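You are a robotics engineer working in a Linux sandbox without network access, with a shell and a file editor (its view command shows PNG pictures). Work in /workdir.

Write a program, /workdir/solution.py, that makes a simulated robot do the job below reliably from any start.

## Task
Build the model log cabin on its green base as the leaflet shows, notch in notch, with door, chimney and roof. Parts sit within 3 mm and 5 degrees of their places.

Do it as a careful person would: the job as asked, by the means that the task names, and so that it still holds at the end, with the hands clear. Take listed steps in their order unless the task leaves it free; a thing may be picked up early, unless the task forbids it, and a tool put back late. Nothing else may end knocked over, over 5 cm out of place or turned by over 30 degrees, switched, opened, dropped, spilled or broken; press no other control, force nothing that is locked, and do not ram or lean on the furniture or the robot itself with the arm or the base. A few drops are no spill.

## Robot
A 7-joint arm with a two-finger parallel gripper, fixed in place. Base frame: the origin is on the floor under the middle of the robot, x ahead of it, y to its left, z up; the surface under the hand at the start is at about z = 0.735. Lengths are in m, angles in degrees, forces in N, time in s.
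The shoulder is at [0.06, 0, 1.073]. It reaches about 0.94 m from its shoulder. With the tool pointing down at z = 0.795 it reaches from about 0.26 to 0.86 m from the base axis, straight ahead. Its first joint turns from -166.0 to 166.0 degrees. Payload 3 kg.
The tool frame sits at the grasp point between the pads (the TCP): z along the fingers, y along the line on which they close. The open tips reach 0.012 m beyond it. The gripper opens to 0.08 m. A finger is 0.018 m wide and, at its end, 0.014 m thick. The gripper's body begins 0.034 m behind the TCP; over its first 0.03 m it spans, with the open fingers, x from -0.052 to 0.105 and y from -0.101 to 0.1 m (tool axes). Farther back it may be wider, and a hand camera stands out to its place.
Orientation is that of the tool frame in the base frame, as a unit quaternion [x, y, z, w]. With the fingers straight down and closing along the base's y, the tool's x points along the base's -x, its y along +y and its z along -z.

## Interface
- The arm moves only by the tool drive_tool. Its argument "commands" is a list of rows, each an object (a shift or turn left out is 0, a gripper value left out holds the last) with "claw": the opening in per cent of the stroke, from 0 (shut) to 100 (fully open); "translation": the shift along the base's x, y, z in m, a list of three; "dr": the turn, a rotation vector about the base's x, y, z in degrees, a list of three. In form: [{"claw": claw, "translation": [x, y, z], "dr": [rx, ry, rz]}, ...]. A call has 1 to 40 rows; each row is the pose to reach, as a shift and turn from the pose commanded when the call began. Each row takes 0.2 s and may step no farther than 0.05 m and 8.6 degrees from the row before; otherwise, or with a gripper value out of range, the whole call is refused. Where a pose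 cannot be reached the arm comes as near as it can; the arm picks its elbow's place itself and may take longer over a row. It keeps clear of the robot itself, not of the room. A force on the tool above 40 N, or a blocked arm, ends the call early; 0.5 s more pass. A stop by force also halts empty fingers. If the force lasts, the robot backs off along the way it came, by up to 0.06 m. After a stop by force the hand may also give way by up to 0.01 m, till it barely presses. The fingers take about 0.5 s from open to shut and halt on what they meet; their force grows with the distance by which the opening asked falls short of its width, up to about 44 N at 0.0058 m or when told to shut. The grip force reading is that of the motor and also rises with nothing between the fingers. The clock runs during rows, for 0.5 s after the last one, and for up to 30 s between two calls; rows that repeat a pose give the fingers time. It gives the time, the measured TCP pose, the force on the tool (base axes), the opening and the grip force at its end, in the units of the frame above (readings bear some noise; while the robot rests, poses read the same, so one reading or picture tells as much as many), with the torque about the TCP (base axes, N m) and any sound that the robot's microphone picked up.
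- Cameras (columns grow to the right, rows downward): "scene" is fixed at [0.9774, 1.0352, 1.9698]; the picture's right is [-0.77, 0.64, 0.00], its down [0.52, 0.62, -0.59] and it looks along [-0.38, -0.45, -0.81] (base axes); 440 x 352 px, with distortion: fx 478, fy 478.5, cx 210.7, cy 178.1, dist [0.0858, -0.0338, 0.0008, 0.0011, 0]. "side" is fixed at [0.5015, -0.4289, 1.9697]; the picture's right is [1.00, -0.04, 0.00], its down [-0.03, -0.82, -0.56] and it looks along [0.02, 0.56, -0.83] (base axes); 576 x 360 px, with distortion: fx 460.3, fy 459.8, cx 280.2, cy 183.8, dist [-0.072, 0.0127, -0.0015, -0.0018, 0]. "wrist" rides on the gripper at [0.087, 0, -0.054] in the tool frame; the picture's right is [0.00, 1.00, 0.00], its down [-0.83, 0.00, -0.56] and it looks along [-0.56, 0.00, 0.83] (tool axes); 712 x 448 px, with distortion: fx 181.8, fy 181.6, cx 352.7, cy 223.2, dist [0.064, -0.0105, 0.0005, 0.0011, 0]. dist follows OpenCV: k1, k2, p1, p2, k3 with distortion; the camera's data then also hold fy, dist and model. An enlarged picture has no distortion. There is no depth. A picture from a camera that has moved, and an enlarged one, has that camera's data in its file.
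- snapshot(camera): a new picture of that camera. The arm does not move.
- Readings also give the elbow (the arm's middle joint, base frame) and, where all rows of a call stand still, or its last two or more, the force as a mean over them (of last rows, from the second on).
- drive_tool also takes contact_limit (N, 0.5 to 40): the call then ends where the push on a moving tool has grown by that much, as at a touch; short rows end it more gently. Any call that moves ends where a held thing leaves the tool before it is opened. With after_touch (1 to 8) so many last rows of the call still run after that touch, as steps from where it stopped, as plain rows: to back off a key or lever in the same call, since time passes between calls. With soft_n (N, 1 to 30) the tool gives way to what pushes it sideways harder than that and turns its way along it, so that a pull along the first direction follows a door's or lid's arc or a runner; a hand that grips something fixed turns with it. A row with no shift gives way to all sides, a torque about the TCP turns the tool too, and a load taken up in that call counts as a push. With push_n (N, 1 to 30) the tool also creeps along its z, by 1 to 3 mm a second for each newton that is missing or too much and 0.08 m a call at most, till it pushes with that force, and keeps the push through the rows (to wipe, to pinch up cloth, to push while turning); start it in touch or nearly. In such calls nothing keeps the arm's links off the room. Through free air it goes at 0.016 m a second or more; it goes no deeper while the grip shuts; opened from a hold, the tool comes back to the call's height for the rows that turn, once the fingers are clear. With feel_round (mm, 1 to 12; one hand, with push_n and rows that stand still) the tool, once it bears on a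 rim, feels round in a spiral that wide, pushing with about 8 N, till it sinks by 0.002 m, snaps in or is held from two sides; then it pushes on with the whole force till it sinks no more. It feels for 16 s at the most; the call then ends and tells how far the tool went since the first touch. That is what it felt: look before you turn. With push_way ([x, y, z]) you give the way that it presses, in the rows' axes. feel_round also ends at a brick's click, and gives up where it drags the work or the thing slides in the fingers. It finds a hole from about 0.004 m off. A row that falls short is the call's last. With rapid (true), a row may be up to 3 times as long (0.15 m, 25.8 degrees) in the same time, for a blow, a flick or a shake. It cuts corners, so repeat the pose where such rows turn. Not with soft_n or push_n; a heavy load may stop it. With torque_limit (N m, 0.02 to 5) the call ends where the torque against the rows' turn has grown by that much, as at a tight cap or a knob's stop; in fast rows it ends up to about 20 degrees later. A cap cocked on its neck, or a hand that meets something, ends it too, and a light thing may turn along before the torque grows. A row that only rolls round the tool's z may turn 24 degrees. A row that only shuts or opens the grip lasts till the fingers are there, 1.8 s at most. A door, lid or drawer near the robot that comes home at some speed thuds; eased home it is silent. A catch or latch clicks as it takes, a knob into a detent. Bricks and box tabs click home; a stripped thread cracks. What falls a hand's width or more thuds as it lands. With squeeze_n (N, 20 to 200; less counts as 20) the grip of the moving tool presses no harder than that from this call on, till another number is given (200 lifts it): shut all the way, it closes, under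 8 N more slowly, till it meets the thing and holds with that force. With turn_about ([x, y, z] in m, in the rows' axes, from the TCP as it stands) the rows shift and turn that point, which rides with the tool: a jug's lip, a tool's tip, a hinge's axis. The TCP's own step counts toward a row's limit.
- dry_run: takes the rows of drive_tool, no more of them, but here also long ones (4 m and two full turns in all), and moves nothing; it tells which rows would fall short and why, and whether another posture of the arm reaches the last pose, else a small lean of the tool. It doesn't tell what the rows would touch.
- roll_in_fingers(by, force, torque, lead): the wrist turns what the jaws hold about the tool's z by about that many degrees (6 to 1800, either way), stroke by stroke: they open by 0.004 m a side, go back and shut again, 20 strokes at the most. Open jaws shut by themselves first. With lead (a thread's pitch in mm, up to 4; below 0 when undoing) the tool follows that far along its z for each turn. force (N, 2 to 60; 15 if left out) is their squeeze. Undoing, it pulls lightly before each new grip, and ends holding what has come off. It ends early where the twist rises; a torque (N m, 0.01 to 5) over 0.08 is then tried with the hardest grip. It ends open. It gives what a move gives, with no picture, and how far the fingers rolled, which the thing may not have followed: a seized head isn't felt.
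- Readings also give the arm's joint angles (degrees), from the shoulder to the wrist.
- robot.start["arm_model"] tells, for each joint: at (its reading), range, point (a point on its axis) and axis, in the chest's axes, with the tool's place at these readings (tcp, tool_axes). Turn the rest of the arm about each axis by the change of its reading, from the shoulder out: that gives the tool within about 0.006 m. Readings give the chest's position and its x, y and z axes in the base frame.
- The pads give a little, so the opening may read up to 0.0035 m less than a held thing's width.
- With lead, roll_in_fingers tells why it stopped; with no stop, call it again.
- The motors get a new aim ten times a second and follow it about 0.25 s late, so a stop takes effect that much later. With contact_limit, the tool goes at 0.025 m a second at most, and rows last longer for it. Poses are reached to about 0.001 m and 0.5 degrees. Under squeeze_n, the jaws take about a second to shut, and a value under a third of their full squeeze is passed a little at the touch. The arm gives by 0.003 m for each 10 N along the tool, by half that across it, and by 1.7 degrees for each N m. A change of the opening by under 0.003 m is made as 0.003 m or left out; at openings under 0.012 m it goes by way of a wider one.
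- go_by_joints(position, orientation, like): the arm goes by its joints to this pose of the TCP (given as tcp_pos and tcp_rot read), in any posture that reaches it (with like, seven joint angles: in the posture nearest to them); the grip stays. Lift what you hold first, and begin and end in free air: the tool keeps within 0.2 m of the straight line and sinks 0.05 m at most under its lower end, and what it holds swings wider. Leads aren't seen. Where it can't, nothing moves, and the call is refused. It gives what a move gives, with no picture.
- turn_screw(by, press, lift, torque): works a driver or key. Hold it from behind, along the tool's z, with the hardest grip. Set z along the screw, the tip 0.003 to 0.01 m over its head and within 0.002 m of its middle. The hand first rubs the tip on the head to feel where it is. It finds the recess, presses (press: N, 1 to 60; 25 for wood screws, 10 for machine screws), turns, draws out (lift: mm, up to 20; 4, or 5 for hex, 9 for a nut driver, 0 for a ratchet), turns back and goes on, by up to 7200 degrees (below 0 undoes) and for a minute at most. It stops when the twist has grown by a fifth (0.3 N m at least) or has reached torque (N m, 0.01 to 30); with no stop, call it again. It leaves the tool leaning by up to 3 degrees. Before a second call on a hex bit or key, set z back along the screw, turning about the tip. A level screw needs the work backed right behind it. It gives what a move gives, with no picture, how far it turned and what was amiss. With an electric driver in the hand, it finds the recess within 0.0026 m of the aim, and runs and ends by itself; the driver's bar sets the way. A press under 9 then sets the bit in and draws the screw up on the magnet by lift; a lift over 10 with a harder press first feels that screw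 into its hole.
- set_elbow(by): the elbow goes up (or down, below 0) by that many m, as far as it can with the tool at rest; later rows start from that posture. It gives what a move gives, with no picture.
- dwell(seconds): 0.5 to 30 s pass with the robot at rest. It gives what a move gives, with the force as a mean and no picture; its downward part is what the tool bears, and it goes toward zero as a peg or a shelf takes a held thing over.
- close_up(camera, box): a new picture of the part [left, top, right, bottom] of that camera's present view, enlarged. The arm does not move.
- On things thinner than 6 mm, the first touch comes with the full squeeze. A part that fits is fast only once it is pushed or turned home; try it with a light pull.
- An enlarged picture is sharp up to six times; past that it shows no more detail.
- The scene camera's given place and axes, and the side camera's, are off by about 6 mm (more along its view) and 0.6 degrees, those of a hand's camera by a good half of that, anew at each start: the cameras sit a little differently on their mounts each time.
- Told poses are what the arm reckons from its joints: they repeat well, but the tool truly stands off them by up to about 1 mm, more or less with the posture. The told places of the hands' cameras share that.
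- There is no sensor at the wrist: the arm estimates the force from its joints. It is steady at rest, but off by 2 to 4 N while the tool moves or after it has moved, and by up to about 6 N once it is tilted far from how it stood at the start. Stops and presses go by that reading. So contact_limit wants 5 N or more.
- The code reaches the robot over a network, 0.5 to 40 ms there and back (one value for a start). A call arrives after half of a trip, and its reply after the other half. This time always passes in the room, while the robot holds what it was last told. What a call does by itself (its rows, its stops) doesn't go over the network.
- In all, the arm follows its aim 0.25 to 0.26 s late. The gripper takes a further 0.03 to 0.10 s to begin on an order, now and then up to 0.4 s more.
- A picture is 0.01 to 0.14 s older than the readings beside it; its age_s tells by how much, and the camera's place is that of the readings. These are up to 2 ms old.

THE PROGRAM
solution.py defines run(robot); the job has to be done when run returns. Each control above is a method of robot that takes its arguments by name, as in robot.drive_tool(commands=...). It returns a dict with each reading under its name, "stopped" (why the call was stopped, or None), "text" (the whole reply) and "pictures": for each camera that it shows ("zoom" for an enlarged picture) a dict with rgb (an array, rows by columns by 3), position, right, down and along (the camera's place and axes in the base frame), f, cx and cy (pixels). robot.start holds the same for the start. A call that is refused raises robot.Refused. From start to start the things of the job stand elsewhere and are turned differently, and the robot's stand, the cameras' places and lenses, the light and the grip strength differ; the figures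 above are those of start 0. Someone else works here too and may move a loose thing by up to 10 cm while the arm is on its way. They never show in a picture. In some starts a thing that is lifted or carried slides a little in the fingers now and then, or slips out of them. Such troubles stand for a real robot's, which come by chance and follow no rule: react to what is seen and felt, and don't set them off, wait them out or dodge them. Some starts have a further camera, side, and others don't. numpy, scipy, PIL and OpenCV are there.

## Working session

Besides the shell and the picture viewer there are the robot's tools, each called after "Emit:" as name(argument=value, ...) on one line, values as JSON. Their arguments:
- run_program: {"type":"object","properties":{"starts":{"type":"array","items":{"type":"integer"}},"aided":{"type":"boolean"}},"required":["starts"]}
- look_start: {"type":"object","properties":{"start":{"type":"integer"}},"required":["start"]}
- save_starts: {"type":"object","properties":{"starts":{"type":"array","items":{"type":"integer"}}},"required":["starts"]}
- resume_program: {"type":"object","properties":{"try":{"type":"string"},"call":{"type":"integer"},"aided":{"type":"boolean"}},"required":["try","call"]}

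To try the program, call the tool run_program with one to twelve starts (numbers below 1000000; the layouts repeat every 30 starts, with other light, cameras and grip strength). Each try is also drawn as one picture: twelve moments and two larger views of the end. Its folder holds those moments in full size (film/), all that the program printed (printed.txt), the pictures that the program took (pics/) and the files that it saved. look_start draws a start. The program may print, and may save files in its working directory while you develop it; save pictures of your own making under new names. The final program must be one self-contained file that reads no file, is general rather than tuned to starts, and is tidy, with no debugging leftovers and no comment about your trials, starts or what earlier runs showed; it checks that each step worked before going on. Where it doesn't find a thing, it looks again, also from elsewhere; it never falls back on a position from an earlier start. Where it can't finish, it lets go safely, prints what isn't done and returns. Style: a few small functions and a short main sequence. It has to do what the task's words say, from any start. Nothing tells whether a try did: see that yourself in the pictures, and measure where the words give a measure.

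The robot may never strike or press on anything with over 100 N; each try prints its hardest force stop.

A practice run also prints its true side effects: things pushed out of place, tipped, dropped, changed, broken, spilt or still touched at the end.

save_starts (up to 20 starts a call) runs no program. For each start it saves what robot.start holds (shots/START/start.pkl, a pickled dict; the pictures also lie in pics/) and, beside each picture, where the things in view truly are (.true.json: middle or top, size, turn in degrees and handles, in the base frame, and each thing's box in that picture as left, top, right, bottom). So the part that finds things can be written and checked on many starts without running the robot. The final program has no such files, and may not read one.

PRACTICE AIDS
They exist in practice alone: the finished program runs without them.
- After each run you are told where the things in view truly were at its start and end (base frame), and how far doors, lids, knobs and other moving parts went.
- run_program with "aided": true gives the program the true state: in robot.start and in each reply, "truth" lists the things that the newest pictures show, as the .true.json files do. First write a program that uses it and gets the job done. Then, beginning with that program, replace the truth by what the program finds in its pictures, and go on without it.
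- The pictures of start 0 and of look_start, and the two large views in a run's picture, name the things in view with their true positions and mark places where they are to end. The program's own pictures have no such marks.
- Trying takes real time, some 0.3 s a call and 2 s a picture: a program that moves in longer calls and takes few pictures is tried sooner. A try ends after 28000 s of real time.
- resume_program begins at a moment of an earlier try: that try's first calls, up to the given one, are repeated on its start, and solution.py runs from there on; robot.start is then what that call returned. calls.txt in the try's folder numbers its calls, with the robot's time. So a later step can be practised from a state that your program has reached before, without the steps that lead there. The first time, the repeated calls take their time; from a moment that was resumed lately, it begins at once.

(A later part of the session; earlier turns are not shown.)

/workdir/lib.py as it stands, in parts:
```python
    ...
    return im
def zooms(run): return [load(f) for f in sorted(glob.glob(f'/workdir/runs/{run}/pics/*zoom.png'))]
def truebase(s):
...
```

Emit:
run_program(starts=[30,37,41,42,43,44,45,46,48,49,50,51])

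```text
start 30: the program ran to its end; ended at 660 s after 444 calls; force stops 0; side effects: none; picture: runs/040_start30/film.png
truly, at the start (base frame, m): model cabin base middle [0.541, 0.418, 0.759], turned -45.0 degrees; long toy log middle [0.25, 0.469, 0.756], turned -45.0 degrees; long toy log middle [0.285, 0.504, 0.756], turned -45.0 degrees; short toy log middle [0.589, 0.13, 0.756], turned -45.0 degrees; short toy log middle [0.624, 0.165, 0.756], turned -45.0 degrees; long toy log middle [0.32, 0.54, 0.756], turned -45.0 degrees; long toy log middle [0.356, 0.575, 0.756], turned -45.0 degrees; short toy log middle [0.66, 0.2, 0.756], turned -45.0 degrees; short toy log middle [0.695, 0.236, 0.756], turned -45.0 degrees; long toy log middle [0.391, 0.61, 0.756], turned -45.0 degrees; long toy log middle [0.348, 0.802, 0.752], turned -80.0 degrees; toy gable middle [0.73, 0.271, 0.775], turned -45.0 degrees; toy roof panel middle [0.177, 0.723, 0.752], turned 125.0 degrees; toy gable middle [0.766, 0.306, 0.775], turned -45.0 degrees; toy roof panel middle [0.725, 0.05, 0.756], turned -128.0 degrees; toy ridge pole middle [0.426, 0.306, 0.752], turned -45.0 degrees
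truly, at the end (base frame, m): model cabin base middle [0.541, 0.418, 0.759], turned -45.0 degrees; long toy log middle [0.499, 0.396, 0.774], turned -45.0 degrees; long toy log middle [0.499, 0.396, 0.799], turned -45.0 degrees; short toy log middle [0.573, 0.386, 0.786], turned -134.0 degrees; short toy log middle [0.488, 0.471, 0.786], turned -135.0 degrees; long toy log middle [0.563, 0.46, 0.823], turned -44.0 degrees; long toy log middle [0.563, 0.46, 0.774], turned -44.0 degrees; short toy log middle [0.574, 0.386, 0.811], turned -135.0 degrees; short toy log middle [0.489, 0.471, 0.811], turned -135.0 degrees; long toy log middle [0.563, 0.46, 0.799], turned -45.0 degrees; long toy log middle [0.5, 0.397, 0.823], turned -45.0 degrees; toy gable middle [0.574, 0.386, 0.855], turned -135.0 degrees; toy roof panel middle [0.499, 0.394, 0.872], turned 135.0 degrees; toy gable middle [0.489, 0.471, 0.855], turned -135.0 degrees; toy roof panel middle [0.565, 0.462, 0.872], turned -45.0 degrees; toy ridge pole middle [0.531, 0.429, 0.883], turned -45.0 degrees
Trying again: the short log is not where it was
Trying again: the chimney does not go down

start 37: the program ran to its end; ended at 806 s after 527 calls; force stops 0; side effects: none; picture: runs/040_start37/film.png
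truly, at the start (base frame, m): model cabin base middle [0.367, 0.447, 0.759], turned -45.0 degrees; long toy log middle [-0.038, 0.775, 0.747], turned 53.0 degrees; long toy log middle [0.111, 0.533, 0.756], turned -45.0 degrees; short toy log middle [0.416, 0.159, 0.756], turned -45.0 degrees; short toy log middle [0.451, 0.194, 0.756], turned -45.0 degrees; long toy log middle [0.146, 0.568, 0.756], turned -45.0 degrees; long toy log middle [0.182, 0.604, 0.756], turned -45.0 degrees; short toy log middle [0.486, 0.229, 0.756], turned -45.0 degrees; short toy log middle [0.522, 0.265, 0.756], turned -45.0 degrees; long toy log middle [0.217, 0.639, 0.756], turned -45.0 degrees; long toy log middle [0.261, 0.772, 0.752], turned 3.0 degrees; toy gable middle [0.557, 0.3, 0.775], turned -45.0 degrees; toy roof panel middle [0.022, 0.659, 0.756], turned 45.0 degrees; toy gable middle [0.592, 0.336, 0.775], turned -45.0 degrees; toy roof panel middle [0.544, 0.066, 0.756], turned -117.0 degrees; toy ridge pole middle [0.253, 0.335, 0.752], turned -45.0 degrees
truly, at the end (base frame, m): model cabin base middle [0.367, 0.447, 0.759], turned -45.0 degrees; long toy log middle [0.325, 0.425, 0.799], turned 135.0 degrees; long toy log middle [0.389, 0.489, 0.774], turned -45.0 degrees; short toy log middle [0.315, 0.5, 0.786], turned -135.0 degrees; short toy log middle [0.4, 0.416, 0.786], turned -135.0 degrees; long toy log middle [0.325, 0.425, 0.774], turned -45.0 degrees; long toy log middle [0.389, 0.489, 0.799], turned -44.0 degrees; short toy log middle [0.4, 0.415, 0.811], turned -135.0 degrees; short toy log middle [0.315, 0.499, 0.811], turned -135.0 degrees; long toy log middle [0.389, 0.49, 0.823], turned -45.0 degrees; long toy log middle [0.326, 0.425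, 0.823], turned -45.0 degrees; toy gable middle [0.4, 0.415, 0.855], turned -135.0 degrees; toy roof panel middle [0.324, 0.424, 0.872], turned -46.0 degrees; toy gable middle [0.316, 0.5, 0.855], turned -135.0 degrees; toy roof panel middle [0.391, 0.491, 0.872], turned -46.0 degrees; toy ridge pole middle [0.358, 0.457, 0.883], turned -45.0 degrees
Trying again: the long log slipped out of the fingers
Trying again: the ridge pole is not where it was
Trying again: the long log slipped out of the fingers
Trying again: the roof panel slipped out of the fingers

start 41: the program ran to its end; ended at 622 s after 421 calls; force stops 0; side effects: none; picture: runs/040_start41/film.png
truly, at the start (base frame, m): model cabin base middle [0.505, 0.454, 0.759], turned -45.0 degrees; long toy log middle [0.214, 0.504, 0.756], turned -45.0 degrees; long toy log middle [0.25, 0.54, 0.756], turned -45.0 degrees; short toy log middle [0.554, 0.165, 0.756], turned -45.0 degrees; short toy log middle [0.589, 0.2, 0.756], turned -45.0 degrees; long toy log middle [0.285, 0.575, 0.756], turned -45.0 degrees; long toy log middle [0.32, 0.61, 0.756], turned -45.0 degrees; short toy log middle [0.624, 0.236, 0.756], turned -45.0 degrees; short toy log middle [0.66, 0.271, 0.756], turned -45.0 degrees; long toy log middle [0.356, 0.646, 0.756], turned -45.0 degrees; long toy log middle [0.436, 0.773, 0.751], turned 52.0 degrees; toy gable middle [0.695, 0.306, 0.775], turned -45.0 degrees; toy roof panel middle [0.108, 0.615, 0.753], turned 42.0 degrees; toy gable middle [0.73, 0.342, 0.775], turned -45.0 degrees; toy roof panel middle [0.686, 0.028, 0.752], turned -46.0 degrees; toy ridge pole middle [0.251, 0.395, 0.743], turned 129.0 degrees
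truly, at the end (base frame, m): model cabin base middle [0.505, 0.454, 0.759], turned -45.0 degrees; long toy log middle [0.527, 0.495, 0.774], turned -45.0 degrees; long toy log middle [0.464, 0.432, 0.774], turned -45.0 degrees; short toy log middle [0.538, 0.421, 0.786], turned -135.0 degrees; short toy log middle [0.453, 0.506, 0.786], turned -135.0 degrees; long toy log middle [0.464, 0.432, 0.799], turned -45.0 degrees; long toy log middle [0.528, 0.496, 0.823], turned -45.0 degrees; short toy log middle [0.539, 0.422, 0.811], turned -135.0 degrees; short toy log middle [0.453, 0.507, 0.811], turned -135.0 degrees; long toy log middle [0.528, 0.497, 0.799], turned -45.0 degrees; long toy log middle [0.464, 0.432, 0.823], turned 135.0 degrees; toy gable middle [0.538, 0.421, 0.855], turned -135.0 degrees; toy roof panel middle [0.529, 0.497, 0.872], turned 135.0 degrees; toy gable middle [0.453, 0.506, 0.855], turned -135.0 degrees; toy roof panel middle [0.463, 0.43, 0.872], turned 135.0 degrees; toy ridge pole middle [0.496, 0.464, 0.883], turned 135.0 degrees

start 42: the program ran to its end; ended at 656 s after 432 calls; force stops 0; side effects: none; picture: runs/040_start42/film.png
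truly, at the start (base frame, m): model cabin base middle [0.54, 0.489, 0.759], turned -45.0 degrees; long toy log middle [0.232, 0.489, 0.747], turned -48.0 degrees; long toy log middle [0.285, 0.575, 0.756], turned -45.0 degrees; short toy log middle [0.589, 0.2, 0.756], turned -45.0 degrees; short toy log middle [0.624, 0.236, 0.756], turned -45.0 degrees; long toy log middle [0.32, 0.61, 0.756], turned -45.0 degrees; long toy log middle [0.356, 0.646, 0.756], turned -45.0 degrees; short toy log middle [0.66, 0.271, 0.756], turned -45.0 degrees; short toy log middle [0.671, 0.329, 0.756], turned -44.0 degrees; long toy log middle [0.391, 0.681, 0.756], turned -45.0 degrees; long toy log middle [0.426, 0.716, 0.756], turned -45.0 degrees; toy gable middle [0.73, 0.342, 0.775], turned -45.0 degrees; toy roof panel middle [0.17, 0.786, 0.752], turned -63.0 degrees; toy gable middle [0.766, 0.377, 0.775], turned -45.0 degrees; toy roof panel middle [0.775, 0.12, 0.752], turned 117.0 degrees; toy ridge pole middle [0.381, 0.316, 0.743], turned 121.0 degrees
truly, at the end (base frame, m): model cabin base middle [0.54, 0.489, 0.759], turned -45.0 degrees; long toy log middle [0.5, 0.466, 0.823], turned -45.0 degrees; long toy log middle [0.564, 0.531, 0.799], turned -45.0 degrees; short toy log middle [0.574, 0.456, 0.786], turned -135.0 degrees; short toy log middle [0.489, 0.541, 0.786], turned -135.0 degrees; long toy log middle [0.5, 0.467, 0.774], turned -45.0 degrees; long toy log middle [0.564, 0.531, 0.774], turned -45.0 degrees; short toy log middle [0.489, 0.542, 0.811], turned -135.0 degrees; short toy log middle [0.574, 0.457, 0.811], turned -135.0 degrees; long toy log middle [0.499, 0.466, 0.799], turned -45.0 degrees; long toy log middle [0.563, 0.531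, 0.823], turned -45.0 degrees; toy gable middle [0.574, 0.456, 0.855], turned -135.0 degrees; toy roof panel middle [0.498, 0.465, 0.872], turned -45.0 degrees; toy gable middle [0.489, 0.541, 0.855], turned -135.0 degrees; toy roof panel middle [0.565, 0.532, 0.872], turned 135.0 degrees; toy ridge pole middle [0.532, 0.498, 0.883], turned 135.0 degrees
Trying again: no roof panel can be gripped

start 43: the program ran to its end; ended at 3194 s after 1286 calls; force stops 0; side effects: cabin short0 on the floor; picture: runs/040_start43/film.png
truly, at the start (base frame, m): model cabin base middle [0.47, 0.489, 0.759], turned -45.0 degrees; long toy log middle [0.179, 0.54, 0.756], turned -45.0 degrees; long toy log middle [0.214, 0.575, 0.756], turned -45.0 degrees; short toy log middle [0.518, 0.2, 0.756], turned -45.0 degrees; short toy log middle [0.554, 0.236, 0.756], turned -45.0 degrees; long toy log middle [0.249, 0.61, 0.756], turned -45.0 degrees; long toy log middle [0.285, 0.646, 0.756], turned -45.0 degrees; short toy log middle [0.589, 0.271, 0.756], turned -45.0 degrees; short toy log middle [0.624, 0.306, 0.756], turned -45.0 degrees; long toy log middle [0.32, 0.681, 0.756], turned -45.0 degrees; long toy log middle [0.356, 0.716, 0.756], turned -45.0 degrees; toy gable middle [0.66, 0.342, 0.775], turned -45.0 degrees; toy roof panel middle [0.035, 0.708, 0.752], turned 95.0 degrees; toy gable middle [0.695, 0.377, 0.775], turned -45.0 degrees; toy roof panel middle [0.654, 0.063, 0.752], turned 120.0 degrees; toy ridge pole middle [0.356, 0.377, 0.752], turned -45.0 degrees
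truly, at the end (base frame, m): model cabin base middle [0.47, 0.489, 0.759], turned -45.0 degrees; long toy log middle [0.492, 0.531, 0.774], turned -45.0 degrees; long toy log middle [0.428, 0.467, 0.774], turned -45.0 degrees; short toy log middle [0.378, 0.134, 0.012], turned -66.0 degrees; short toy log middle [0.502, 0.457, 0.811], turned -135.0 degrees; long toy log middle [0.249, 0.61, 0.756], turned -45.0 degrees; long toy log middle [0.428, 0.467, 0.799], turned -45.0 degrees; short toy log middle [0.503, 0.456, 0.787], turned -135.0 degrees; short toy log middle [0.418, 0.541, 0.787], turned -135.0 degrees; long toy log middle [0.492, 0.531, 0.799], turned -45.0 degrees; long toy log middle [0.356, 0.716, 0.756], turned -45.0 degrees; toy gable middle [0.504, 0.213, 0.776], turned -45.0 degrees; toy roof panel middle [0.035, 0.708, 0.752], turned 95.0 degrees; toy gable middle [0.568, 0.25, 0.827], turned -86.0 degrees; toy roof panel middle [0.654, 0.063, 0.752], turned 120.0 degrees; toy ridge pole middle [0.171, 0.613, 0.752], turned -45.0 degrees
Trying again: the short log slipped out of the fingers
Trying again: a short log has moved
Trying again: the short log is not where it was
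Trying again: the short log is not where it was
Trying again: the short log is not where it was
Trying again: no short log is in sight
Trying again: the short log is not where it was
Trying again: the short log is not where it was
Trying again: no short log is in sight
Trying again: no short log is in sight
Trying again: the short log is not where it was
Trying again: the short log is not where it was
Trying again: the short log is not where it was
Trying again: no short log is in sight
Trying again: the short log is not where it was
Not done: the short log could not be seated, so the steps from there on are left

start 44: the program ran to its end; ended at 3078 s after 1288 calls; force stops 0; side effects: cabin short0 on the floor; picture: runs/040_start44/film.png
truly, at the start (base frame, m): model cabin base middle [0.541, 0.348, 0.759], turned -45.0 degrees; long toy log middle [0.206, 0.547, 0.756], turned 55.0 degrees; long toy log middle [0.285, 0.433, 0.756], turned -45.0 degrees; short toy log middle [0.578, 0.033, 0.756], turned 133.0 degrees; short toy log middle [0.624, 0.094, 0.756], turned -45.0 degrees; long toy log middle [0.32, 0.469, 0.756], turned -45.0 degrees; long toy log middle [0.356, 0.504, 0.756], turned -45.0 degrees; short toy log middle [0.661, 0.146, 0.756], turned -46.0 degrees; short toy log middle [0.695, 0.165, 0.756], turned -45.0 degrees; long toy log middle [0.391, 0.54, 0.756], turned -45.0 degrees; long toy log middle [0.352, 0.779, 0.747], turned 135.0 degrees; toy gable middle [0.73, 0.2, 0.775], turned -45.0 degrees; toy roof panel middle [0.133, 0.67, 0.748], turned -173.0 degrees; toy gable middle [0.766, 0.235, 0.775], turned -45.0 degrees; toy roof panel middle [0.753, -0.045, 0.752], turned 97.0 degrees; toy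 ridge pole middle [0.409, 0.221, 0.752], turned -58.0 degrees
truly, at the end (base frame, m): model cabin base middle [0.541, 0.348, 0.759], turned -45.0 degrees; long toy log middle [0.499, 0.326, 0.774], turned 135.0 degrees; long toy log middle [0.563, 0.389, 0.774], turned -45.0 degrees; short toy log middle [0.491, -0.088, 0.012], turned 136.0 degrees; short toy log middle [0.573, 0.316, 0.787], turned -135.0 degrees; long toy log middle [0.32, 0.469, 0.756], turned -45.0 degrees; long toy log middle [0.498, 0.325, 0.799], turned -45.0 degrees; short toy log middle [0.573, 0.315, 0.811], turned -135.0 degrees; short toy log middle [0.488, 0.399, 0.787], turned 45.0 degrees; long toy log middle [0.562, 0.389, 0.799], turned -45.0 degrees; long toy log middle [0.352, 0.779, 0.747], turned 135.0 degrees; toy gable middle [0.73, 0.2, 0.776], turned -45.0 degrees; toy roof panel middle [0.133, 0.67, 0.748], turned -173.0 degrees; toy gable middle [0.766, 0.235, 0.776], turned -45.0 degrees; toy roof panel middle [0.753, -0.045, 0.752], turned 97.0 degrees; toy ridge pole middle [0.409, 0.221, 0.752], turned -58.0 degrees
Trying again: the short log is not where it was
Trying again: the short log is not where it was
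Trying again: the short log is not where it was
Trying again: the short log is not where it was
Trying again: the short log is not where it was
Trying again: the short log is not where it was
Trying again: no short log is in sight
Trying again: the short log is not where it was
Trying again: the short log is not where it was
Trying again: the short log is not where it was
Trying again: the short log is not where it was
Trying again: the short log is not where it was
Trying again: the short log is not where it was
Trying again: the short log is not where it was
Trying again: the short log is not where it was
Not done: the short log could not be seated, so the steps from there on are left

start 45: the program ran to its end; ended at 605 s after 408 calls; force stops 0; side effects: none; picture: runs/040_start45/film.png
truly, at the start (base frame, m): model cabin base middle [0.505, 0.383, 0.759], turned -45.0 degrees; long toy log middle [0.214, 0.433, 0.756], turned -45.0 degrees; long toy log middle [0.25, 0.469, 0.756], turned -45.0 degrees; short toy log middle [0.554, 0.094, 0.756], turned -45.0 degrees; short toy log middle [0.605, 0.098, 0.756], turned 137.0 degrees; long toy log middle [0.285, 0.504, 0.756], turned -45.0 degrees; long toy log middle [0.32, 0.54, 0.756], turned -45.0 degrees; short toy log middle [0.624, 0.165, 0.756], turned -45.0 degrees; short toy log middle [0.66, 0.2, 0.756], turned -45.0 degrees; long toy log middle [0.412, 0.644, 0.754], turned -137.0 degrees; long toy log middle [0.316, 0.772, 0.752], turned 99.0 degrees; toy gable middle [0.695, 0.236, 0.775], turned -45.0 degrees; toy roof panel middle [0.151, 0.681, 0.752], turned -44.0 degrees; toy gable middle [0.73, 0.271, 0.775], turned -45.0 degrees; toy roof panel middle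 [0.771, 0.01, 0.752], turned 48.0 degrees; toy ridge pole middle [0.349, 0.27, 0.752], turned -38.0 degrees
truly, at the end (base frame, m): model cabin base middle [0.505, 0.383, 0.759], turned -45.0 degrees; long toy log middle [0.464, 0.361, 0.774], turned -45.0 degrees; long toy log middle [0.527, 0.424, 0.799], turned -45.0 degrees; short toy log middle [0.538, 0.35, 0.811], turned -135.0 degrees; short toy log middle [0.453, 0.435, 0.811], turned 45.0 degrees; long toy log middle [0.464, 0.361, 0.799], turned -45.0 degrees; long toy log middle [0.528, 0.425, 0.774], turned -45.0 degrees; short toy log middle [0.538, 0.351, 0.786], turned -135.0 degrees; short toy log middle [0.453, 0.435, 0.786], turned -135.0 degrees; long toy log middle [0.527, 0.425, 0.823], turned -45.0 degrees; long toy log middle [0.464, 0.361, 0.823], turned 135.0 degrees; toy gable middle [0.453, 0.435, 0.855], turned -135.0 degrees; toy roof panel middle [0.529, 0.426, 0.872], turned -45.0 degrees; toy gable middle [0.537, 0.35, 0.855], turned -135.0 degrees; toy roof panel middle [0.462, 0.359, 0.872], turned 135.0 degrees; toy ridge pole middle [0.496, 0.393, 0.883], turned -45.0 degrees

start 46: the program ran to its end; ended at 3663 s after 1260 calls; force stops 0; side effects: none; picture: runs/040_start46/film.png
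truly, at the start (base frame, m): model cabin base middle [0.678, -0.087, 0.759], turned -90.0 degrees; long toy log middle [0.452, 0.214, 0.747], turned 82.0 degrees; long toy log middle [0.558, 0.155, 0.756], turned -90.0 degrees; short toy log middle [0.505, -0.367, 0.756], turned -94.0 degrees; short toy log middle [0.558, -0.325, 0.756], turned -90.0 degrees; long toy log middle [0.608, 0.155, 0.756], turned -90.0 degrees; long toy log middle [0.658, 0.155, 0.756], turned -90.0 degrees; short toy log middle [0.608, -0.325, 0.756], turned -90.0 degrees; short toy log middle [0.658, -0.325, 0.756], turned -90.0 degrees; long toy log middle [0.708, 0.155, 0.756], turned -90.0 degrees; long toy log middle [0.758, 0.155, 0.756], turned -90.0 degrees; toy gable middle [0.708, -0.325, 0.775], turned -90.0 degrees; toy roof panel middle [0.573, 0.362, 0.754], turned 179.0 degrees; toy gable middle [0.758, -0.325, 0.775], turned -90.0 degrees; toy roof panel middle [0.606, -0.517, 0.756], turned -164.0 degrees; toy ridge pole middle [0.457, -0.038, 0.743], turned 83.0 degrees
truly, at the end (base frame, m): model cabin base middle [0.678, -0.087, 0.759], turned -90.0 degrees; long toy log middle [0.723, -0.073, 0.823], turned 90.0 degrees; long toy log middle [0.633, -0.073, 0.774], turned -90.0 degrees; short toy log middle [0.677, -0.133, 0.787], turned -180.0 degrees; short toy log middle [0.678, -0.013, 0.787], turned -180.0 degrees; long toy log middle [0.633, -0.073, 0.799], turned -90.0 degrees; long toy log middle [0.723, -0.073, 0.799], turned -90.0 degrees; short toy log middle [0.678, -0.134, 0.811], turned -180.0 degrees; short toy log middle [0.679, -0.014, 0.811], turned 180.0 degrees; long toy log middle [0.723, -0.073, 0.774], turned -90.0 degrees; long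 toy log middle [0.809, 0.152, 0.747], turned -87.0 degrees; toy gable middle [0.708, -0.325, 0.775], turned -90.0 degrees; toy roof panel middle [0.573, 0.362, 0.754], turned 179.0 degrees; toy gable middle [0.758, -0.325, 0.775], turned -90.0 degrees; toy roof panel middle [0.606, -0.517, 0.756], turned -164.0 degrees; toy ridge pole middle [0.457, -0.038, 0.743], turned 83.0 degrees
Trying again: the long log is not where it was
Trying again: the long log is not where it was
Trying again: no long log can be gripped
Trying again: no long log is in sight
Trying again: no long log is in sight
Trying again: the long log is not where it was
Trying again: no long log is in sight
Trying again: no long log is in sight
Trying again: no long log is in sight
Trying again: the long log is not where it was
Trying again: no long log is in sight
Trying again: no long log is in sight
Trying again: no long log is in sight
Trying again: the long log is not where it was
Trying again: no long log is in sight
Trying again: no long log is in sight
Not done: the long log could not be seated, so the steps from there on are left

start 48: the program ran to its end; ended at 1140 s after 629 calls; force stops 0; side effects: none; picture: runs/040_start48/film.png
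truly, at the start (base frame, m): model cabin base middle [0.472, 0.415, 0.759], turned -45.0 degrees; long toy log middle [0.181, 0.468, 0.756], turned -45.0 degrees; long toy log middle [0.217, 0.503, 0.756], turned -45.0 degrees; short toy log middle [0.518, 0.126, 0.756], turned -45.0 degrees; short toy log middle [0.554, 0.161, 0.756], turned -45.0 degrees; long toy log middle [0.253, 0.538, 0.756], turned -45.0 degrees; long toy log middle [0.288, 0.573, 0.756], turned -45.0 degrees; short toy log middle [0.59, 0.196, 0.756], turned -45.0 degrees; short toy log middle [0.625, 0.231, 0.756], turned -45.0 degrees; long toy log middle [0.324, 0.608, 0.756], turned -45.0 degrees; long toy log middle [0.362, 0.747, 0.752], turned -163.0 degrees; toy gable middle [0.661, 0.266, 0.775], turned -45.0 degrees; toy roof panel middle [0.092, 0.632, 0.756], turned -157.0 degrees; toy gable middle [0.696, 0.301, 0.775], turned -45.0 degrees; toy roof panel middle [0.701, 0.048, 0.752], turned -52.0 degrees; toy ridge pole middle [0.357, 0.304, 0.752], turned -45.0 degrees
truly, at the end (base frame, m): model cabin base middle [0.472, 0.415, 0.759], turned -45.0 degrees; long toy log middle [0.495, 0.457, 0.774], turned -45.0 degrees; long toy log middle [0.495, 0.457, 0.799], turned -45.0 degrees; short toy log middle [0.505, 0.382, 0.787], turned -136.0 degrees; short toy log middle [0.421, 0.468, 0.787], turned -135.0 degrees; long toy log middle [0.495, 0.456, 0.823], turned -46.0 degrees; long toy log middle [0.43, 0.394, 0.774], turned -45.0 degrees; short toy log middle [0.505, 0.382, 0.811], turned -135.0 degrees; short toy log middle [0.42, 0.468, 0.811], turned -136.0 degrees; long toy log middle [0.43, 0.393, 0.799], turned -45.0 degrees; long toy log middle [0.43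, 0.393, 0.823], turned -46.0 degrees; toy gable middle [0.661, 0.266, 0.775], turned -45.0 degrees; toy roof panel middle [0.092, 0.632, 0.756], turned -157.0 degrees; toy gable middle [0.696, 0.301, 0.775], turned -45.0 degrees; toy roof panel middle [0.701, 0.048, 0.752], turned -52.0 degrees; toy ridge pole middle [0.174, 0.471, 0.752], turned -45.0 degrees
Trying again: the cabin does not show where it stood
Trying again: the cabin does not show where it stood
Trying again: the cabin does not show where it stood
Trying again: the cabin does not show where it stood
Trying again: the robot refused a move: row 1 steps farther than a row can; nothing moved
Trying again: the arm does not keep to its way
Trying again: the robot refused a move: row 1 steps farther than a row can; nothing moved
Trying again: the cabin does not show where it stood
Trying again: the robot refused a move: row 1 steps farther than a row can; nothing moved
Trying again: the cabin does not show where it stood
Trying again: the chimney is not where it was
Not done: the chimney could not be seated, so the steps from there on are left

start 49: the program ran to its end; ended at 719 s after 479 calls; force stops 0; side effects: none; picture: runs/040_start49/film.png
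truly, at the start (base frame, m): model cabin base middle [0.47, 0.348, 0.759], turned -45.0 degrees; long toy log middle [0.05, 0.455, 0.747], turned 132.0 degrees; long toy log middle [0.214, 0.433, 0.756], turned -45.0 degrees; short toy log middle [0.518, 0.059, 0.756], turned -45.0 degrees; short toy log middle [0.554, 0.094, 0.756], turned -45.0 degrees; long toy log middle [0.25, 0.469, 0.756], turned -45.0 degrees; long toy log middle [0.285, 0.504, 0.756], turned -45.0 degrees; short toy log middle [0.589, 0.13, 0.756], turned -45.0 degrees; short toy log middle [0.624, 0.165, 0.756], turned -45.0 degrees; long toy log middle [0.324, 0.559, 0.756], turned 139.0 degrees; long toy log middle [0.407, 0.659, 0.751], turned 55.0 degrees; toy gable middle [0.66, 0.2, 0.775], turned -45.0 degrees; toy roof panel middle [0.079, 0.611, 0.752], turned -50.0 degrees; toy gable middle [0.695, 0.236, 0.775], turned -45.0 degrees; toy roof panel middle [0.677, -0.075, 0.752], turned -63.0 degrees; toy ridge pole middle [0.287, 0.257, 0.752], turned -15.0 degrees
truly, at the end (base frame, m): model cabin base middle [0.432, 0.342, 0.759], turned -46.0 degrees; long toy log middle [0.454, 0.383, 0.823], turned 134.0 degrees; long toy log middle [0.391, 0.32, 0.799], turned -46.0 degrees; short toy log middle [0.464, 0.309, 0.786], turned -135.0 degrees; short toy log middle [0.381, 0.395, 0.786], turned -136.0 degrees; long toy log middle [0.454, 0.383, 0.774], turned -46.0 degrees; long toy log middle [0.455, 0.383, 0.799], turned -46.0 degrees; short toy log middle [0.463, 0.309, 0.811], turned -136.0 degrees; short toy log middle [0.381, 0.395, 0.811], turned -136.0 degrees; long toy log middle [0.39, 0.32, 0.774], turned 135.0 degrees; long toy log middle [0.39, 0.321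, 0.823], turned 135.0 degrees; toy gable middle [0.463, 0.309, 0.855], turned -136.0 degrees; toy roof panel middle [0.456, 0.384, 0.872], turned -46.0 degrees; toy gable middle [0.38, 0.395, 0.855], turned -136.0 degrees; toy roof panel middle [0.388, 0.318, 0.872], turned 134.0 degrees; toy ridge pole middle [0.423, 0.352, 0.883], turned -46.0 degrees
Trying again: the base has not stayed in its place
Trying again: the roof panel slipped out of the fingers

start 50: the program ran to its end; ended at 775 s after 452 calls; force stops 0; side effects: none; picture: runs/040_start50/film.png
truly, at the start (base frame, m): model cabin base middle [0.541, 0.418, 0.759], turned -45.0 degrees; long toy log middle [0.176, 0.466, 0.747], turned 127.0 degrees; long toy log middle [0.285, 0.504, 0.756], turned -45.0 degrees; short toy log middle [0.589, 0.13, 0.756], turned -45.0 degrees; short toy log middle [0.624, 0.165, 0.756], turned -45.0 degrees; long toy log middle [0.32, 0.54, 0.756], turned -45.0 degrees; long toy log middle [0.356, 0.575, 0.756], turned -45.0 degrees; short toy log middle [0.66, 0.2, 0.756], turned -45.0 degrees; short toy log middle [0.695, 0.236, 0.756], turned -45.0 degrees; long toy log middle [0.391, 0.61, 0.756], turned -45.0 degrees; long toy log middle [0.426, 0.646, 0.756], turned -45.0 degrees; toy gable middle [0.73, 0.271, 0.775], turned -45.0 degrees; toy roof panel middle [0.104, 0.655, 0.752], turned 139.0 degrees; toy gable middle [0.766, 0.306, 0.775], turned -45.0 degrees; toy roof panel middle [0.761, 0.02, 0.752], turned -16.0 degrees; toy ridge pole middle [0.39, 0.332, 0.752], turned -49.0 degrees
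truly, at the end (base frame, m): model cabin base middle [0.54, 0.418, 0.759], turned -45.0 degrees; long toy log middle [0.562, 0.46, 0.823], turned 135.0 degrees; long toy log middle [0.498, 0.396, 0.799], turned -45.0 degrees; short toy log middle [0.573, 0.386, 0.786], turned -134.0 degrees; short toy log middle [0.489, 0.471, 0.786], turned -135.0 degrees; long toy log middle [0.499, 0.397, 0.774], turned -45.0 degrees; long toy log middle [0.562, 0.46, 0.799], turned -45.0 degrees; short toy log middle [0.573, 0.385, 0.811], turned -135.0 degrees; short toy log middle [0.488, 0.471, 0.811], turned -135.0 degrees; long toy log middle [0.563, 0.46, 0.774], turned -45.0 degrees; long toy log middle [0.498, 0.396, 0.823], turned -45.0 degrees; toy gable middle [0.572, 0.386, 0.855], turned -135.0 degrees; toy roof panel middle [0.104, 0.655, 0.752], turned 139.0 degrees; toy gable middle [0.489, 0.471, 0.855], turned -135.0 degrees; toy roof panel middle [0.761, 0.02, 0.752], turned -16.0 degrees; toy ridge pole middle [0.39, 0.332, 0.752], turned -49.0 degrees
Trying again: no ridge pole can be gripped
Trying again: no ridge pole can be gripped
Trying again: no ridge pole can be gripped
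Trying again: no ridge pole can be gripped
Trying again: no ridge pole can be gripped
Trying again: no ridge pole can be gripped
Trying again: no ridge pole can be gripped
Trying again: no ridge pole can be gripped
Trying again: no ridge pole can be gripped
Trying again: no ridge pole can be gripped
Trying again: no ridge pole can be gripped
Trying again: no ridge pole can be gripped
Trying again: no ridge pole can be gripped
Trying again: no ridge pole can be gripped
Not done: the ridge pole could not be seated, so the steps from there on are left

start 51: the program ran to its end; ended at 729 s after 495 calls; force stops 0; side effects: none; picture: runs/040_start51/film.png
truly, at the start (base frame, m): model cabin base middle [0.541, 0.348, 0.759], turned -45.0 degrees; long toy log middle [0.275, 0.281, 0.747], turned 134.0 degrees; long toy log middle [0.285, 0.433, 0.756], turned -45.0 degrees; short toy log middle [0.589, 0.059, 0.756], turned -45.0 degrees; short toy log middle [0.624, 0.094, 0.756], turned -45.0 degrees; long toy log middle [0.32, 0.469, 0.756], turned -45.0 degrees; long toy log middle [0.356, 0.504, 0.756], turned -45.0 degrees; short toy log middle [0.66, 0.129, 0.756], turned -45.0 degrees; short toy log middle [0.695, 0.165, 0.756], turned -45.0 degrees; long toy log middle [0.391, 0.54, 0.756], turned -45.0 degrees; long toy log middle [0.392, 0.674, 0.747], turned -44.0 degrees; toy gable middle [0.73, 0.2, 0.775], turned -45.0 degrees; toy roof panel middle [0.188, 0.613, 0.752], turned 139.0 degrees; toy gable middle [0.766, 0.235, 0.775], turned -45.0 degrees; toy roof panel middle [0.735, -0.066, 0.753], turned -99.0 degrees; toy ridge pole middle [0.426, 0.235, 0.752], turned -45.0 degrees
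truly, at the end (base frame, m): model cabin base middle [0.541, 0.348, 0.759], turned -45.0 degrees; long toy log middle [0.5, 0.326, 0.774], turned 135.0 degrees; long toy log middle [0.5, 0.326, 0.799], turned -45.0 degrees; short toy log middle [0.574, 0.315, 0.786], turned -135.0 degrees; short toy log middle [0.489, 0.401, 0.786], turned -135.0 degrees; long toy log middle [0.563, 0.39, 0.774], turned -45.0 degrees; long toy log middle [0.564, 0.39, 0.799], turned -45.0 degrees; short toy log middle [0.574, 0.316, 0.811], turned -135.0 degrees; short toy log middle [0.489, 0.401, 0.811], turned -135.0 degrees; long toy log middle [0.564, 0.39, 0.823], turned -45.0 degrees; long toy log middle [0.5, 0.326, 0.823], turned -45.0 degrees; toy gable middle [0.489, 0.4, 0.855], turned -135.0 degrees; toy roof panel middle [0.499, 0.323, 0.872], turned 135.0 degrees; toy gable middle [0.574, 0.315, 0.855], turned -135.0 degrees; toy roof panel middle [0.566, 0.39, 0.872], turned -45.0 degrees; toy ridge pole middle [0.532, 0.358, 0.883], turned -45.0 degrees
Trying again: the long log slipped out of the fingers
Trying again: the gable slipped out of the fingers
Trying again: the gable slipped out of the fingers
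Trying again: the gable does not go down
```

```bash
cd /workdir; for r in 040_start43 040_start44; do echo == $r; grep -v "shows\|down\| base " runs/$r/log.txt | grep -m1 -B7 -A10 "Trying" | sed 's/  */ /g; s/\[ /[/g' | cut -c1-130; done
```

```text
== 040_start43
c61 take long log 0.89 [-264. -119.3 -2.4 179.9 -0.1 -0.1] [-36.6 0. 4. 180. 0. 0. ] 
c66 load long log 0.58 [-228.2 -119.8 34.1 -0.1 -0.1 -0.4] [-0.9 0.3 -0.6 0.3 -0.1 0.4] pic20
c69 load long log 0.55 [1.3 -45.2 37.6 2.3 0. -0.4] [0.1 0.2 0.3 2.4 -0.1 0. ] pic21
c75 seated long log 0.75 [-0.2 -45.4 12.2 0.1 0.1 -0.6] [-0.2 -0.5 -0.1 0.1 0.1 -0.6] pic22
c80 sight short log 0.75 [251.9 -170.5 -6. 0. 0. -0. ] pic23
c81 take short log 0.31 [251.9 -170.5 -2. -180. 0. -0. ] [-0. 0. 4. 180. 0. 0.] 
c85 ! drive_tool stopped in row 4: the held thing left the tool; the commanded pose is [0.5, 1.0, 1.1] 0.0 []
c85 Trying again: the short log slipped out of the fingers
c145 sight short log 0.8 [252. -70.6 -6.4 -0.6 0.1 -0. ] pic42
c145 take short log 1.0 [252. -71.9 1.5 -170.6 0.1 -0. ] [-0. -1.4 7.9 -170. -0. 0. ] 
c150 load short log 0.68 [251.7 -70.9 33.7 -1. 0.1 0.5] [-0.1 0.5 -0. -0.6 -0.1 -0.5] pic43
c154 load short log 0.71 [60.7 0.2 49.3 0.4 0.3 -90.4] [0.2 -0.1 0.3 0.6 -0. 0.1] pic44
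c160 seated short log 0.73 [60.3 0.5 24.6 -0.4 -0.1 -90. ] [-0.1 0.5 0.1 -0.4 -0.1 0.1] pic45
c164 sight short log 0.77 [252. -20.3 -6.8 0.1 0.2 0. ] pic46
c167 sight short log 0.73 [252.1 -20.5 -6.5 -0. 0.2 0. ] pic47
c168 Trying again: a short log has moved
c218 sight short log 0.76 [252.1 -20.3 -6.8 -0.8 -0.3 -180. ] pic63
c218 take short log 1.69 [184.1 -20.5 1.5 -179.2 0.3 0. ] [68. 0. 8. 180. 0. 180.] 
== 040_start44
c55 seated long log 0.76 [-0.7 45. 12.6 0.3 -0.2 -0. ] [-0.2 -0.2 0.1 0.3 -0.2 0. ] pic17
c60 sight long log 0.79 [-364.1 -96.7 -5.7 -0.1 0.3 100.2] pic18
c61 take long log 0.91 [-370.6 -60.7 -1.9 -179.9 -0.3 -79.8] [36.6 0. 4. 180. 0. 180. ] 
c66 load long log 0.66 [-363.7 -97.1 34.6 -0.7 0. 99.9] [0.4 -0.6 0.2 0.3 -0.5 0.2] pic20
c69 load long log 0.65 [-0.3 -44.5 38.2 -0.3 0.2 -179.6] [0.3 0.2 0.1 0.2 0.1 -0.1] pic21
c75 seated long log 0.79 [-0.8 -44.3 12.5 0.6 0.1 -179.6] [0.3 -0.6 0.2 0.6 0.1 0.3] pic22
c80 sight short log 0.14 [263. -210.2 -0.9 -25.6 -4.5 -1.3] pic23
c80 Trying again: the short log is not where it was
c144 sight short log 0.75 [251.6 -119.6 -5.5 0.1 -0.1 0. ] pic39
c146 sight short log 0.76 [251.6 -119.6 -5.8 1.1 -0.1 -0. ] pic40
c146 take short log 0.31 [251.6 -119.7 -1.8 -178.9 -0.1 -0. ] [-0. 0. 4. 180. 0. 0.] 
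c151 load short log 0.73 [251.3 -119. 35.3 -1.1 -0.1 -0. ] [0.4 -0.8 -0.7 -2.3 -0. 0.1] pic41
c154 load short log 0.72 [59.7 0.6 50. -0.9 -0.1 -89.6] [-0.3 0.1 0. -0.9 -0. -0. ] pic42
c160 seated short log 0.74 [58.9 0.5 24.2 -0.4 0.1 -90.1] [-0.9 -0.4 -0.2 -0.4 0.1 -0. ] pic43
c164 sight short log 0.68 [252. -19.9 -5.8 -0.2 0.4 0.1] pic44
c165 take short log 3.57 [185.7 -19.9 14.3 179.6 -0.2 -89.9] [-66.4 -0. 19.7 180. 0. -90. ] 
c170 load short log 0.76 [252.9 -20.6 33.8 -0.3 0.3 0. ] [0.2 -0.9 0.6 0. -0. 0.2] pic46
c175 load short log 0.76 [-61.6 -0.4 49.4 -0.2 -0.2 90.3] [0.1 0.2 0.1 0. 0. -0. ] pic47
```

```bash
cd /workdir && cat > zs.py <<'E'
# zs.py RUN n... : raw zoom pictures (n), or film frames (fN) -> tmp/f.png
import cv2,numpy as np,glob,sys
run=sys.argv[1]; f=sorted(glob.glob(f'runs/{run}/pics/*zoom.png')); film=sorted(glob.glob(f'runs/{run}/film/*.png'))
ims=[]
for a in sys.argv[2:]:
    x=cv2.imread(film[int(a[1:])])[:,70:570] if a[0]=='f' else cv2.imread(f[int(a)])
    s=min(500/x.shape[1],340/x.shape[0]); x=cv2.resize(x,None,fx=s,fy=s,interpolation=cv2.INTER_AREA)
    x=np.pad(x,((0,340-x.shape[0]),(0,500-x.shape[1]),(0,0))); cv2.putText(x,a,(5,20),0,.7,(255,255,255),2); ims.append(x)
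k=3 if len(ims)!=4 else 2
while len(ims)%k and len(ims)>k: ims.append(ims[0]*0)
cv2.imwrite('tmp/f.png',np.vstack([np.hstack(ims[i:i+k]) for i in range(0,len(ims),k)]))
E
python zs.py 040_start44 2 3 23 24 25 26; grep -E "^c(7[5-9]|8[0-6]) " runs/040_start44/moves.txt | sed 's/\[[^]]*\] \[[^]]*\]//' | cut -c1-100; grep "short" runs/040_start44/log.txt | head -4;  grep -E "^c(8[0-9]) " runs/040_start43/moves.txt | sed 's/\[[^]]*\] \[[^]]*\]//' | cut -c1-100; grep -i "sound\|thud" runs/040_start4[34]/log.txt | head
```

```text
c76 drive 154.0  [0.4719, 0.3535, 0.8412] [-0.6, -0.1, -0.6] 0.0394
c77 go_by 155.2  [0.5528, 0.2017, 0.84] [0.1, 0.8, -0.3] 0.0394
c78 go_by 157.2  [0.5808, 0.0356, 0.8414] [0.8, 0.1, -0.7] 0.0394
c79 drive 158.9  [0.5814, 0.0357, 0.8213] [0.2, 0.1, 1.3] 0.0394
c81 drive 161.4  [0.5814, 0.0358, 0.8212] [0.2, 0.1, 1.3] 0.0394
c82 drive 162.2  [0.5814, 0.0358, 0.8212] [0.2, 0.1, 1.3] 0.0474
c83 drive 163.3  [0.584, 0.037, 0.8814] [1.0, -0.6, -0.3] 0.0474
c84 drive 164.5  [0.5844, 0.0375, 0.9362] [1.6, -0.6, -1.3] 0.0474
c85 go_by 168.2  [0.5818, 0.0357, 1.0232] [0.2, -0.3, -1.0] 0.0474
c35     short log 0.62 [ 253.1 -120.2   -5.5    4.5    0.5    0.1]
c35     short log 0.65 [ 262.9 -196.2   -5.9   -2.9    0.2   -1.8]
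c35     short log 0.57 [242.2 -56.7  -5.6   7.6   0.6  -1.4]
c35     short log 0.63 [252.9 -20.4  -5.3   2.6   0.9   0.4]
c82 drive 153.0  [0.5182, 0.199, 0.795] [0.0, -0.1, 0.6] 0.0395
c83 drive 155.1  [0.518, 0.2003, 0.7613] [-0.5, -0.5, 0.5] 0.0395
c84 drive 156.0  [0.5179, 0.2003, 0.7606] [-0.5, -0.8, 1.1] 0.0224
c85 drive 157.3  [0.5181, 0.1998, 0.8008] [0.5, 1.0, 1.1] 0.0
c86 drive 158.2  [0.5181, 0.1998, 0.8008] [0.6, 1.0, 1.1] 0.0
c87 drive 159.2  [0.5181, 0.1998, 0.8008] [0.5, 1.1, 1.1] 0.008
c88 drive 160.5  [0.5178, 0.2, 0.8609] [-0.2, 0.8, 1.2] 0.008
c89 drive 161.8  [0.5177, 0.1997, 0.9349] [-1.3, 0.7, 0.8] 0.008
```

View /workdir/tmp/f.png

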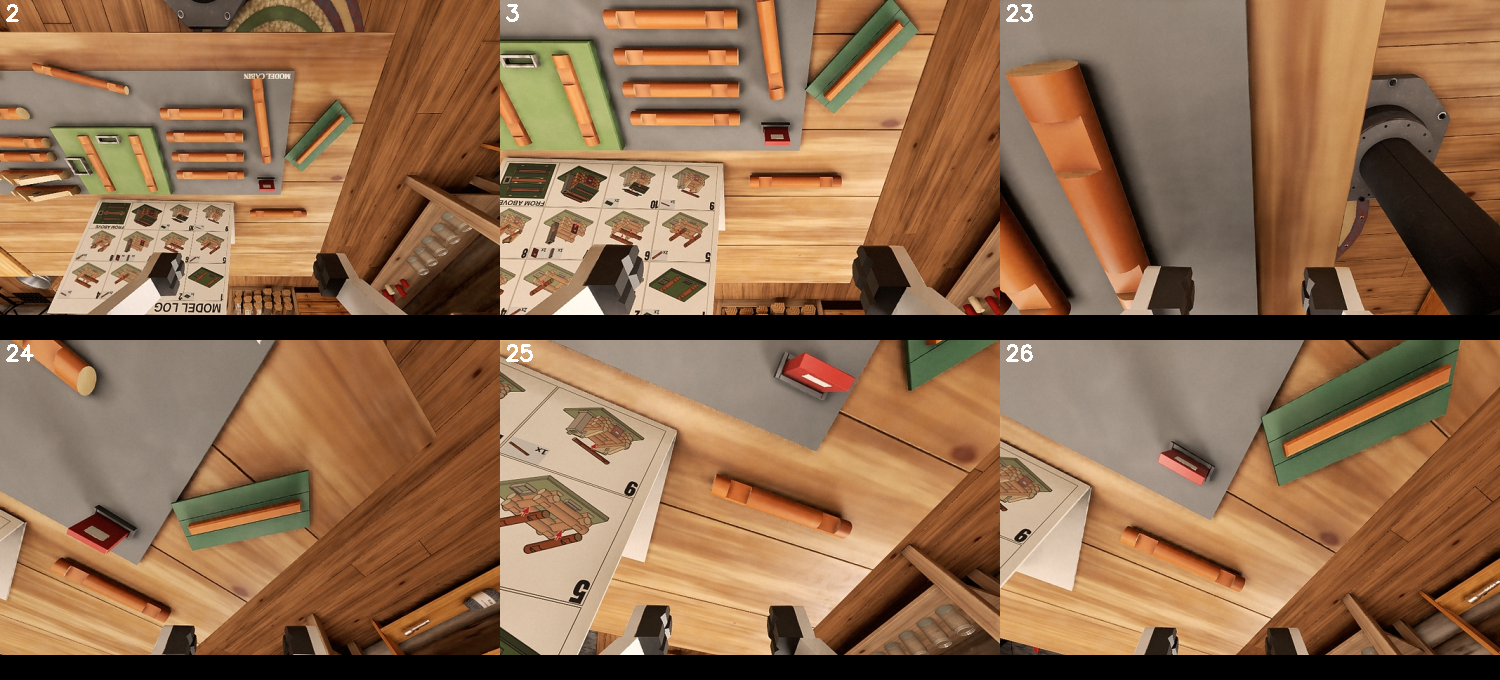

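```bash
cd /workdir && ls runs/040_start44/film runs/040_start44/pics | head -20 | tr '\n' ' '; ls runs/040_start44/pics/*zoom.png | wc -l;  ls runs/040_start44/pics/*zoom.png | sed -n '20,28p' | tr '\n' ' '; echo; for r in runs/039_* runs/040_*; do awk -v r=$(basename $r) '/ take /{t=$0} /slipped/{gsub(/ +/," ",t); gsub(/\[ /,"[",t); print r, $1, "|", substr(t,1,75)}' $r/log.txt; done; python zs.py 040_start44 12 13 14 15 16 17
```

```text
runs/040_start44/film: 00_0s.png 01_97s.png 02_154s.png 03_279s.png 04_431s.png 05_717s.png 06_1008s.png 07_1348s.png 08_1669s.png 09_2102s.png 10_2602s.png 11_3078s.png  runs/040_start44/pics: 000_scene.json 000_scene.png 000_side.json 000_side.png 000_wrist.json 377
runs/040_start44/pics/074_zoom.png runs/040_start44/pics/080_zoom.png runs/040_start44/pics/084_zoom.png runs/040_start44/pics/090_zoom.png runs/040_start44/pics/096_zoom.png runs/040_start44/pics/1001_zoom.png runs/040_start44/pics/1004_zoom.png runs/040_start44/pics/1006_zoom.png runs/040_start44/pics/1013_zoom.png 
039_start10 c394 | c379 take chimney 3.96 [-221.5 -50. 5.6 -179.9 -29.5 -179.8] [-6.9 0. 69. 1
039_start10 c486 | c482 take door 0.36 [242.7 -183.9 33.5 180. 1. -90.1] [-0. -4. 52. 180. 0. 
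039_start17 c54 | c46 take long log 0.3 [-228. -170. -2.8 -175.7 0. 0. ] [-0. 0. 4. 180. 0. 0
039_start17 c222 | c216 take short log 1.1 [214.5 -25.3 1.2 -175.9 0.4 9.5] [-20. -0.7 8. -175
039_start22 c163 | c159 take short log 1.04 [251.6 -71.5 1.4 -170.7 -0.1 -0. ] [-0. -1.4 7.9 -
039_start22 c327 | c323 take door 0.41 [-380. 48.6 33.3 -180. 0.2 -90. ] [-0. -4. 52. 180. 0. 
039_start3 c169 | c162 take short log 1.05 [253.5 -72.5 1.8 -170.3 -0.1 -0.1] [-0. -1.4 7.9 -
039_start6 c279 | c273 take short log 3.55 [318.6 -70. 14.9 -179.7 -0.3 -90.3] [66.4 -0. 19.7
039_start6 c548 | c541 take door 0.4 [-379.6 50.3 33.1 -180. 0. -90.1] [-0. -4. 52. 180. 0. -
039_start6 c615 | c611 take gable 4.4 [246.1 30.3 2.4 -173.9 15.2 1.7] [-6.5 10.7 19.7 90. 0.
040_start37 c51 | c44 take long log 0.31 [-228.2 -119.8 -2.1 -177.5 0.2 -0. ] [-0. 0. 4. 180.
040_start37 c213 | c209 take long log 0.27 [-227.6 30.7 -1.8 -179.9 0.1 -0.1] [-0. 0. 4. 180. 
040_start37 c500 | c496 take roof panel 1.78 [-380.7 -95. 11.2 179.2 -15. 90.2] [-2.1 0. 22.7 
040_start43 c85 | c81 take short log 0.31 [251.9 -170.5 -2. -180. 0. -0. ] [-0. 0. 4. 180. 0.
040_start49 c428 | c421 take roof panel 1.12 [-427.8 -64.3 2.5 -179.8 -5.4 -4.8] [-0. 0. 19. 1
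040_start51 c58 | c51 take long log 0.3 [-228.1 -70.1 -2. -178.5 -0.1 -0. ] [-0. 0. 4. 180. 0
040_start51 c352 | c348 take gable 0.86 [216. 29.5 22.5 -179.9 -0.1 -0. ] [-36. 0. 29. 180. 0.
040_start51 c366 | c362 take gable 0.85 [215.7 30.1 22.7 -179.8 -0. 0. ] [-36. 0. 29. 180. 0. 
```

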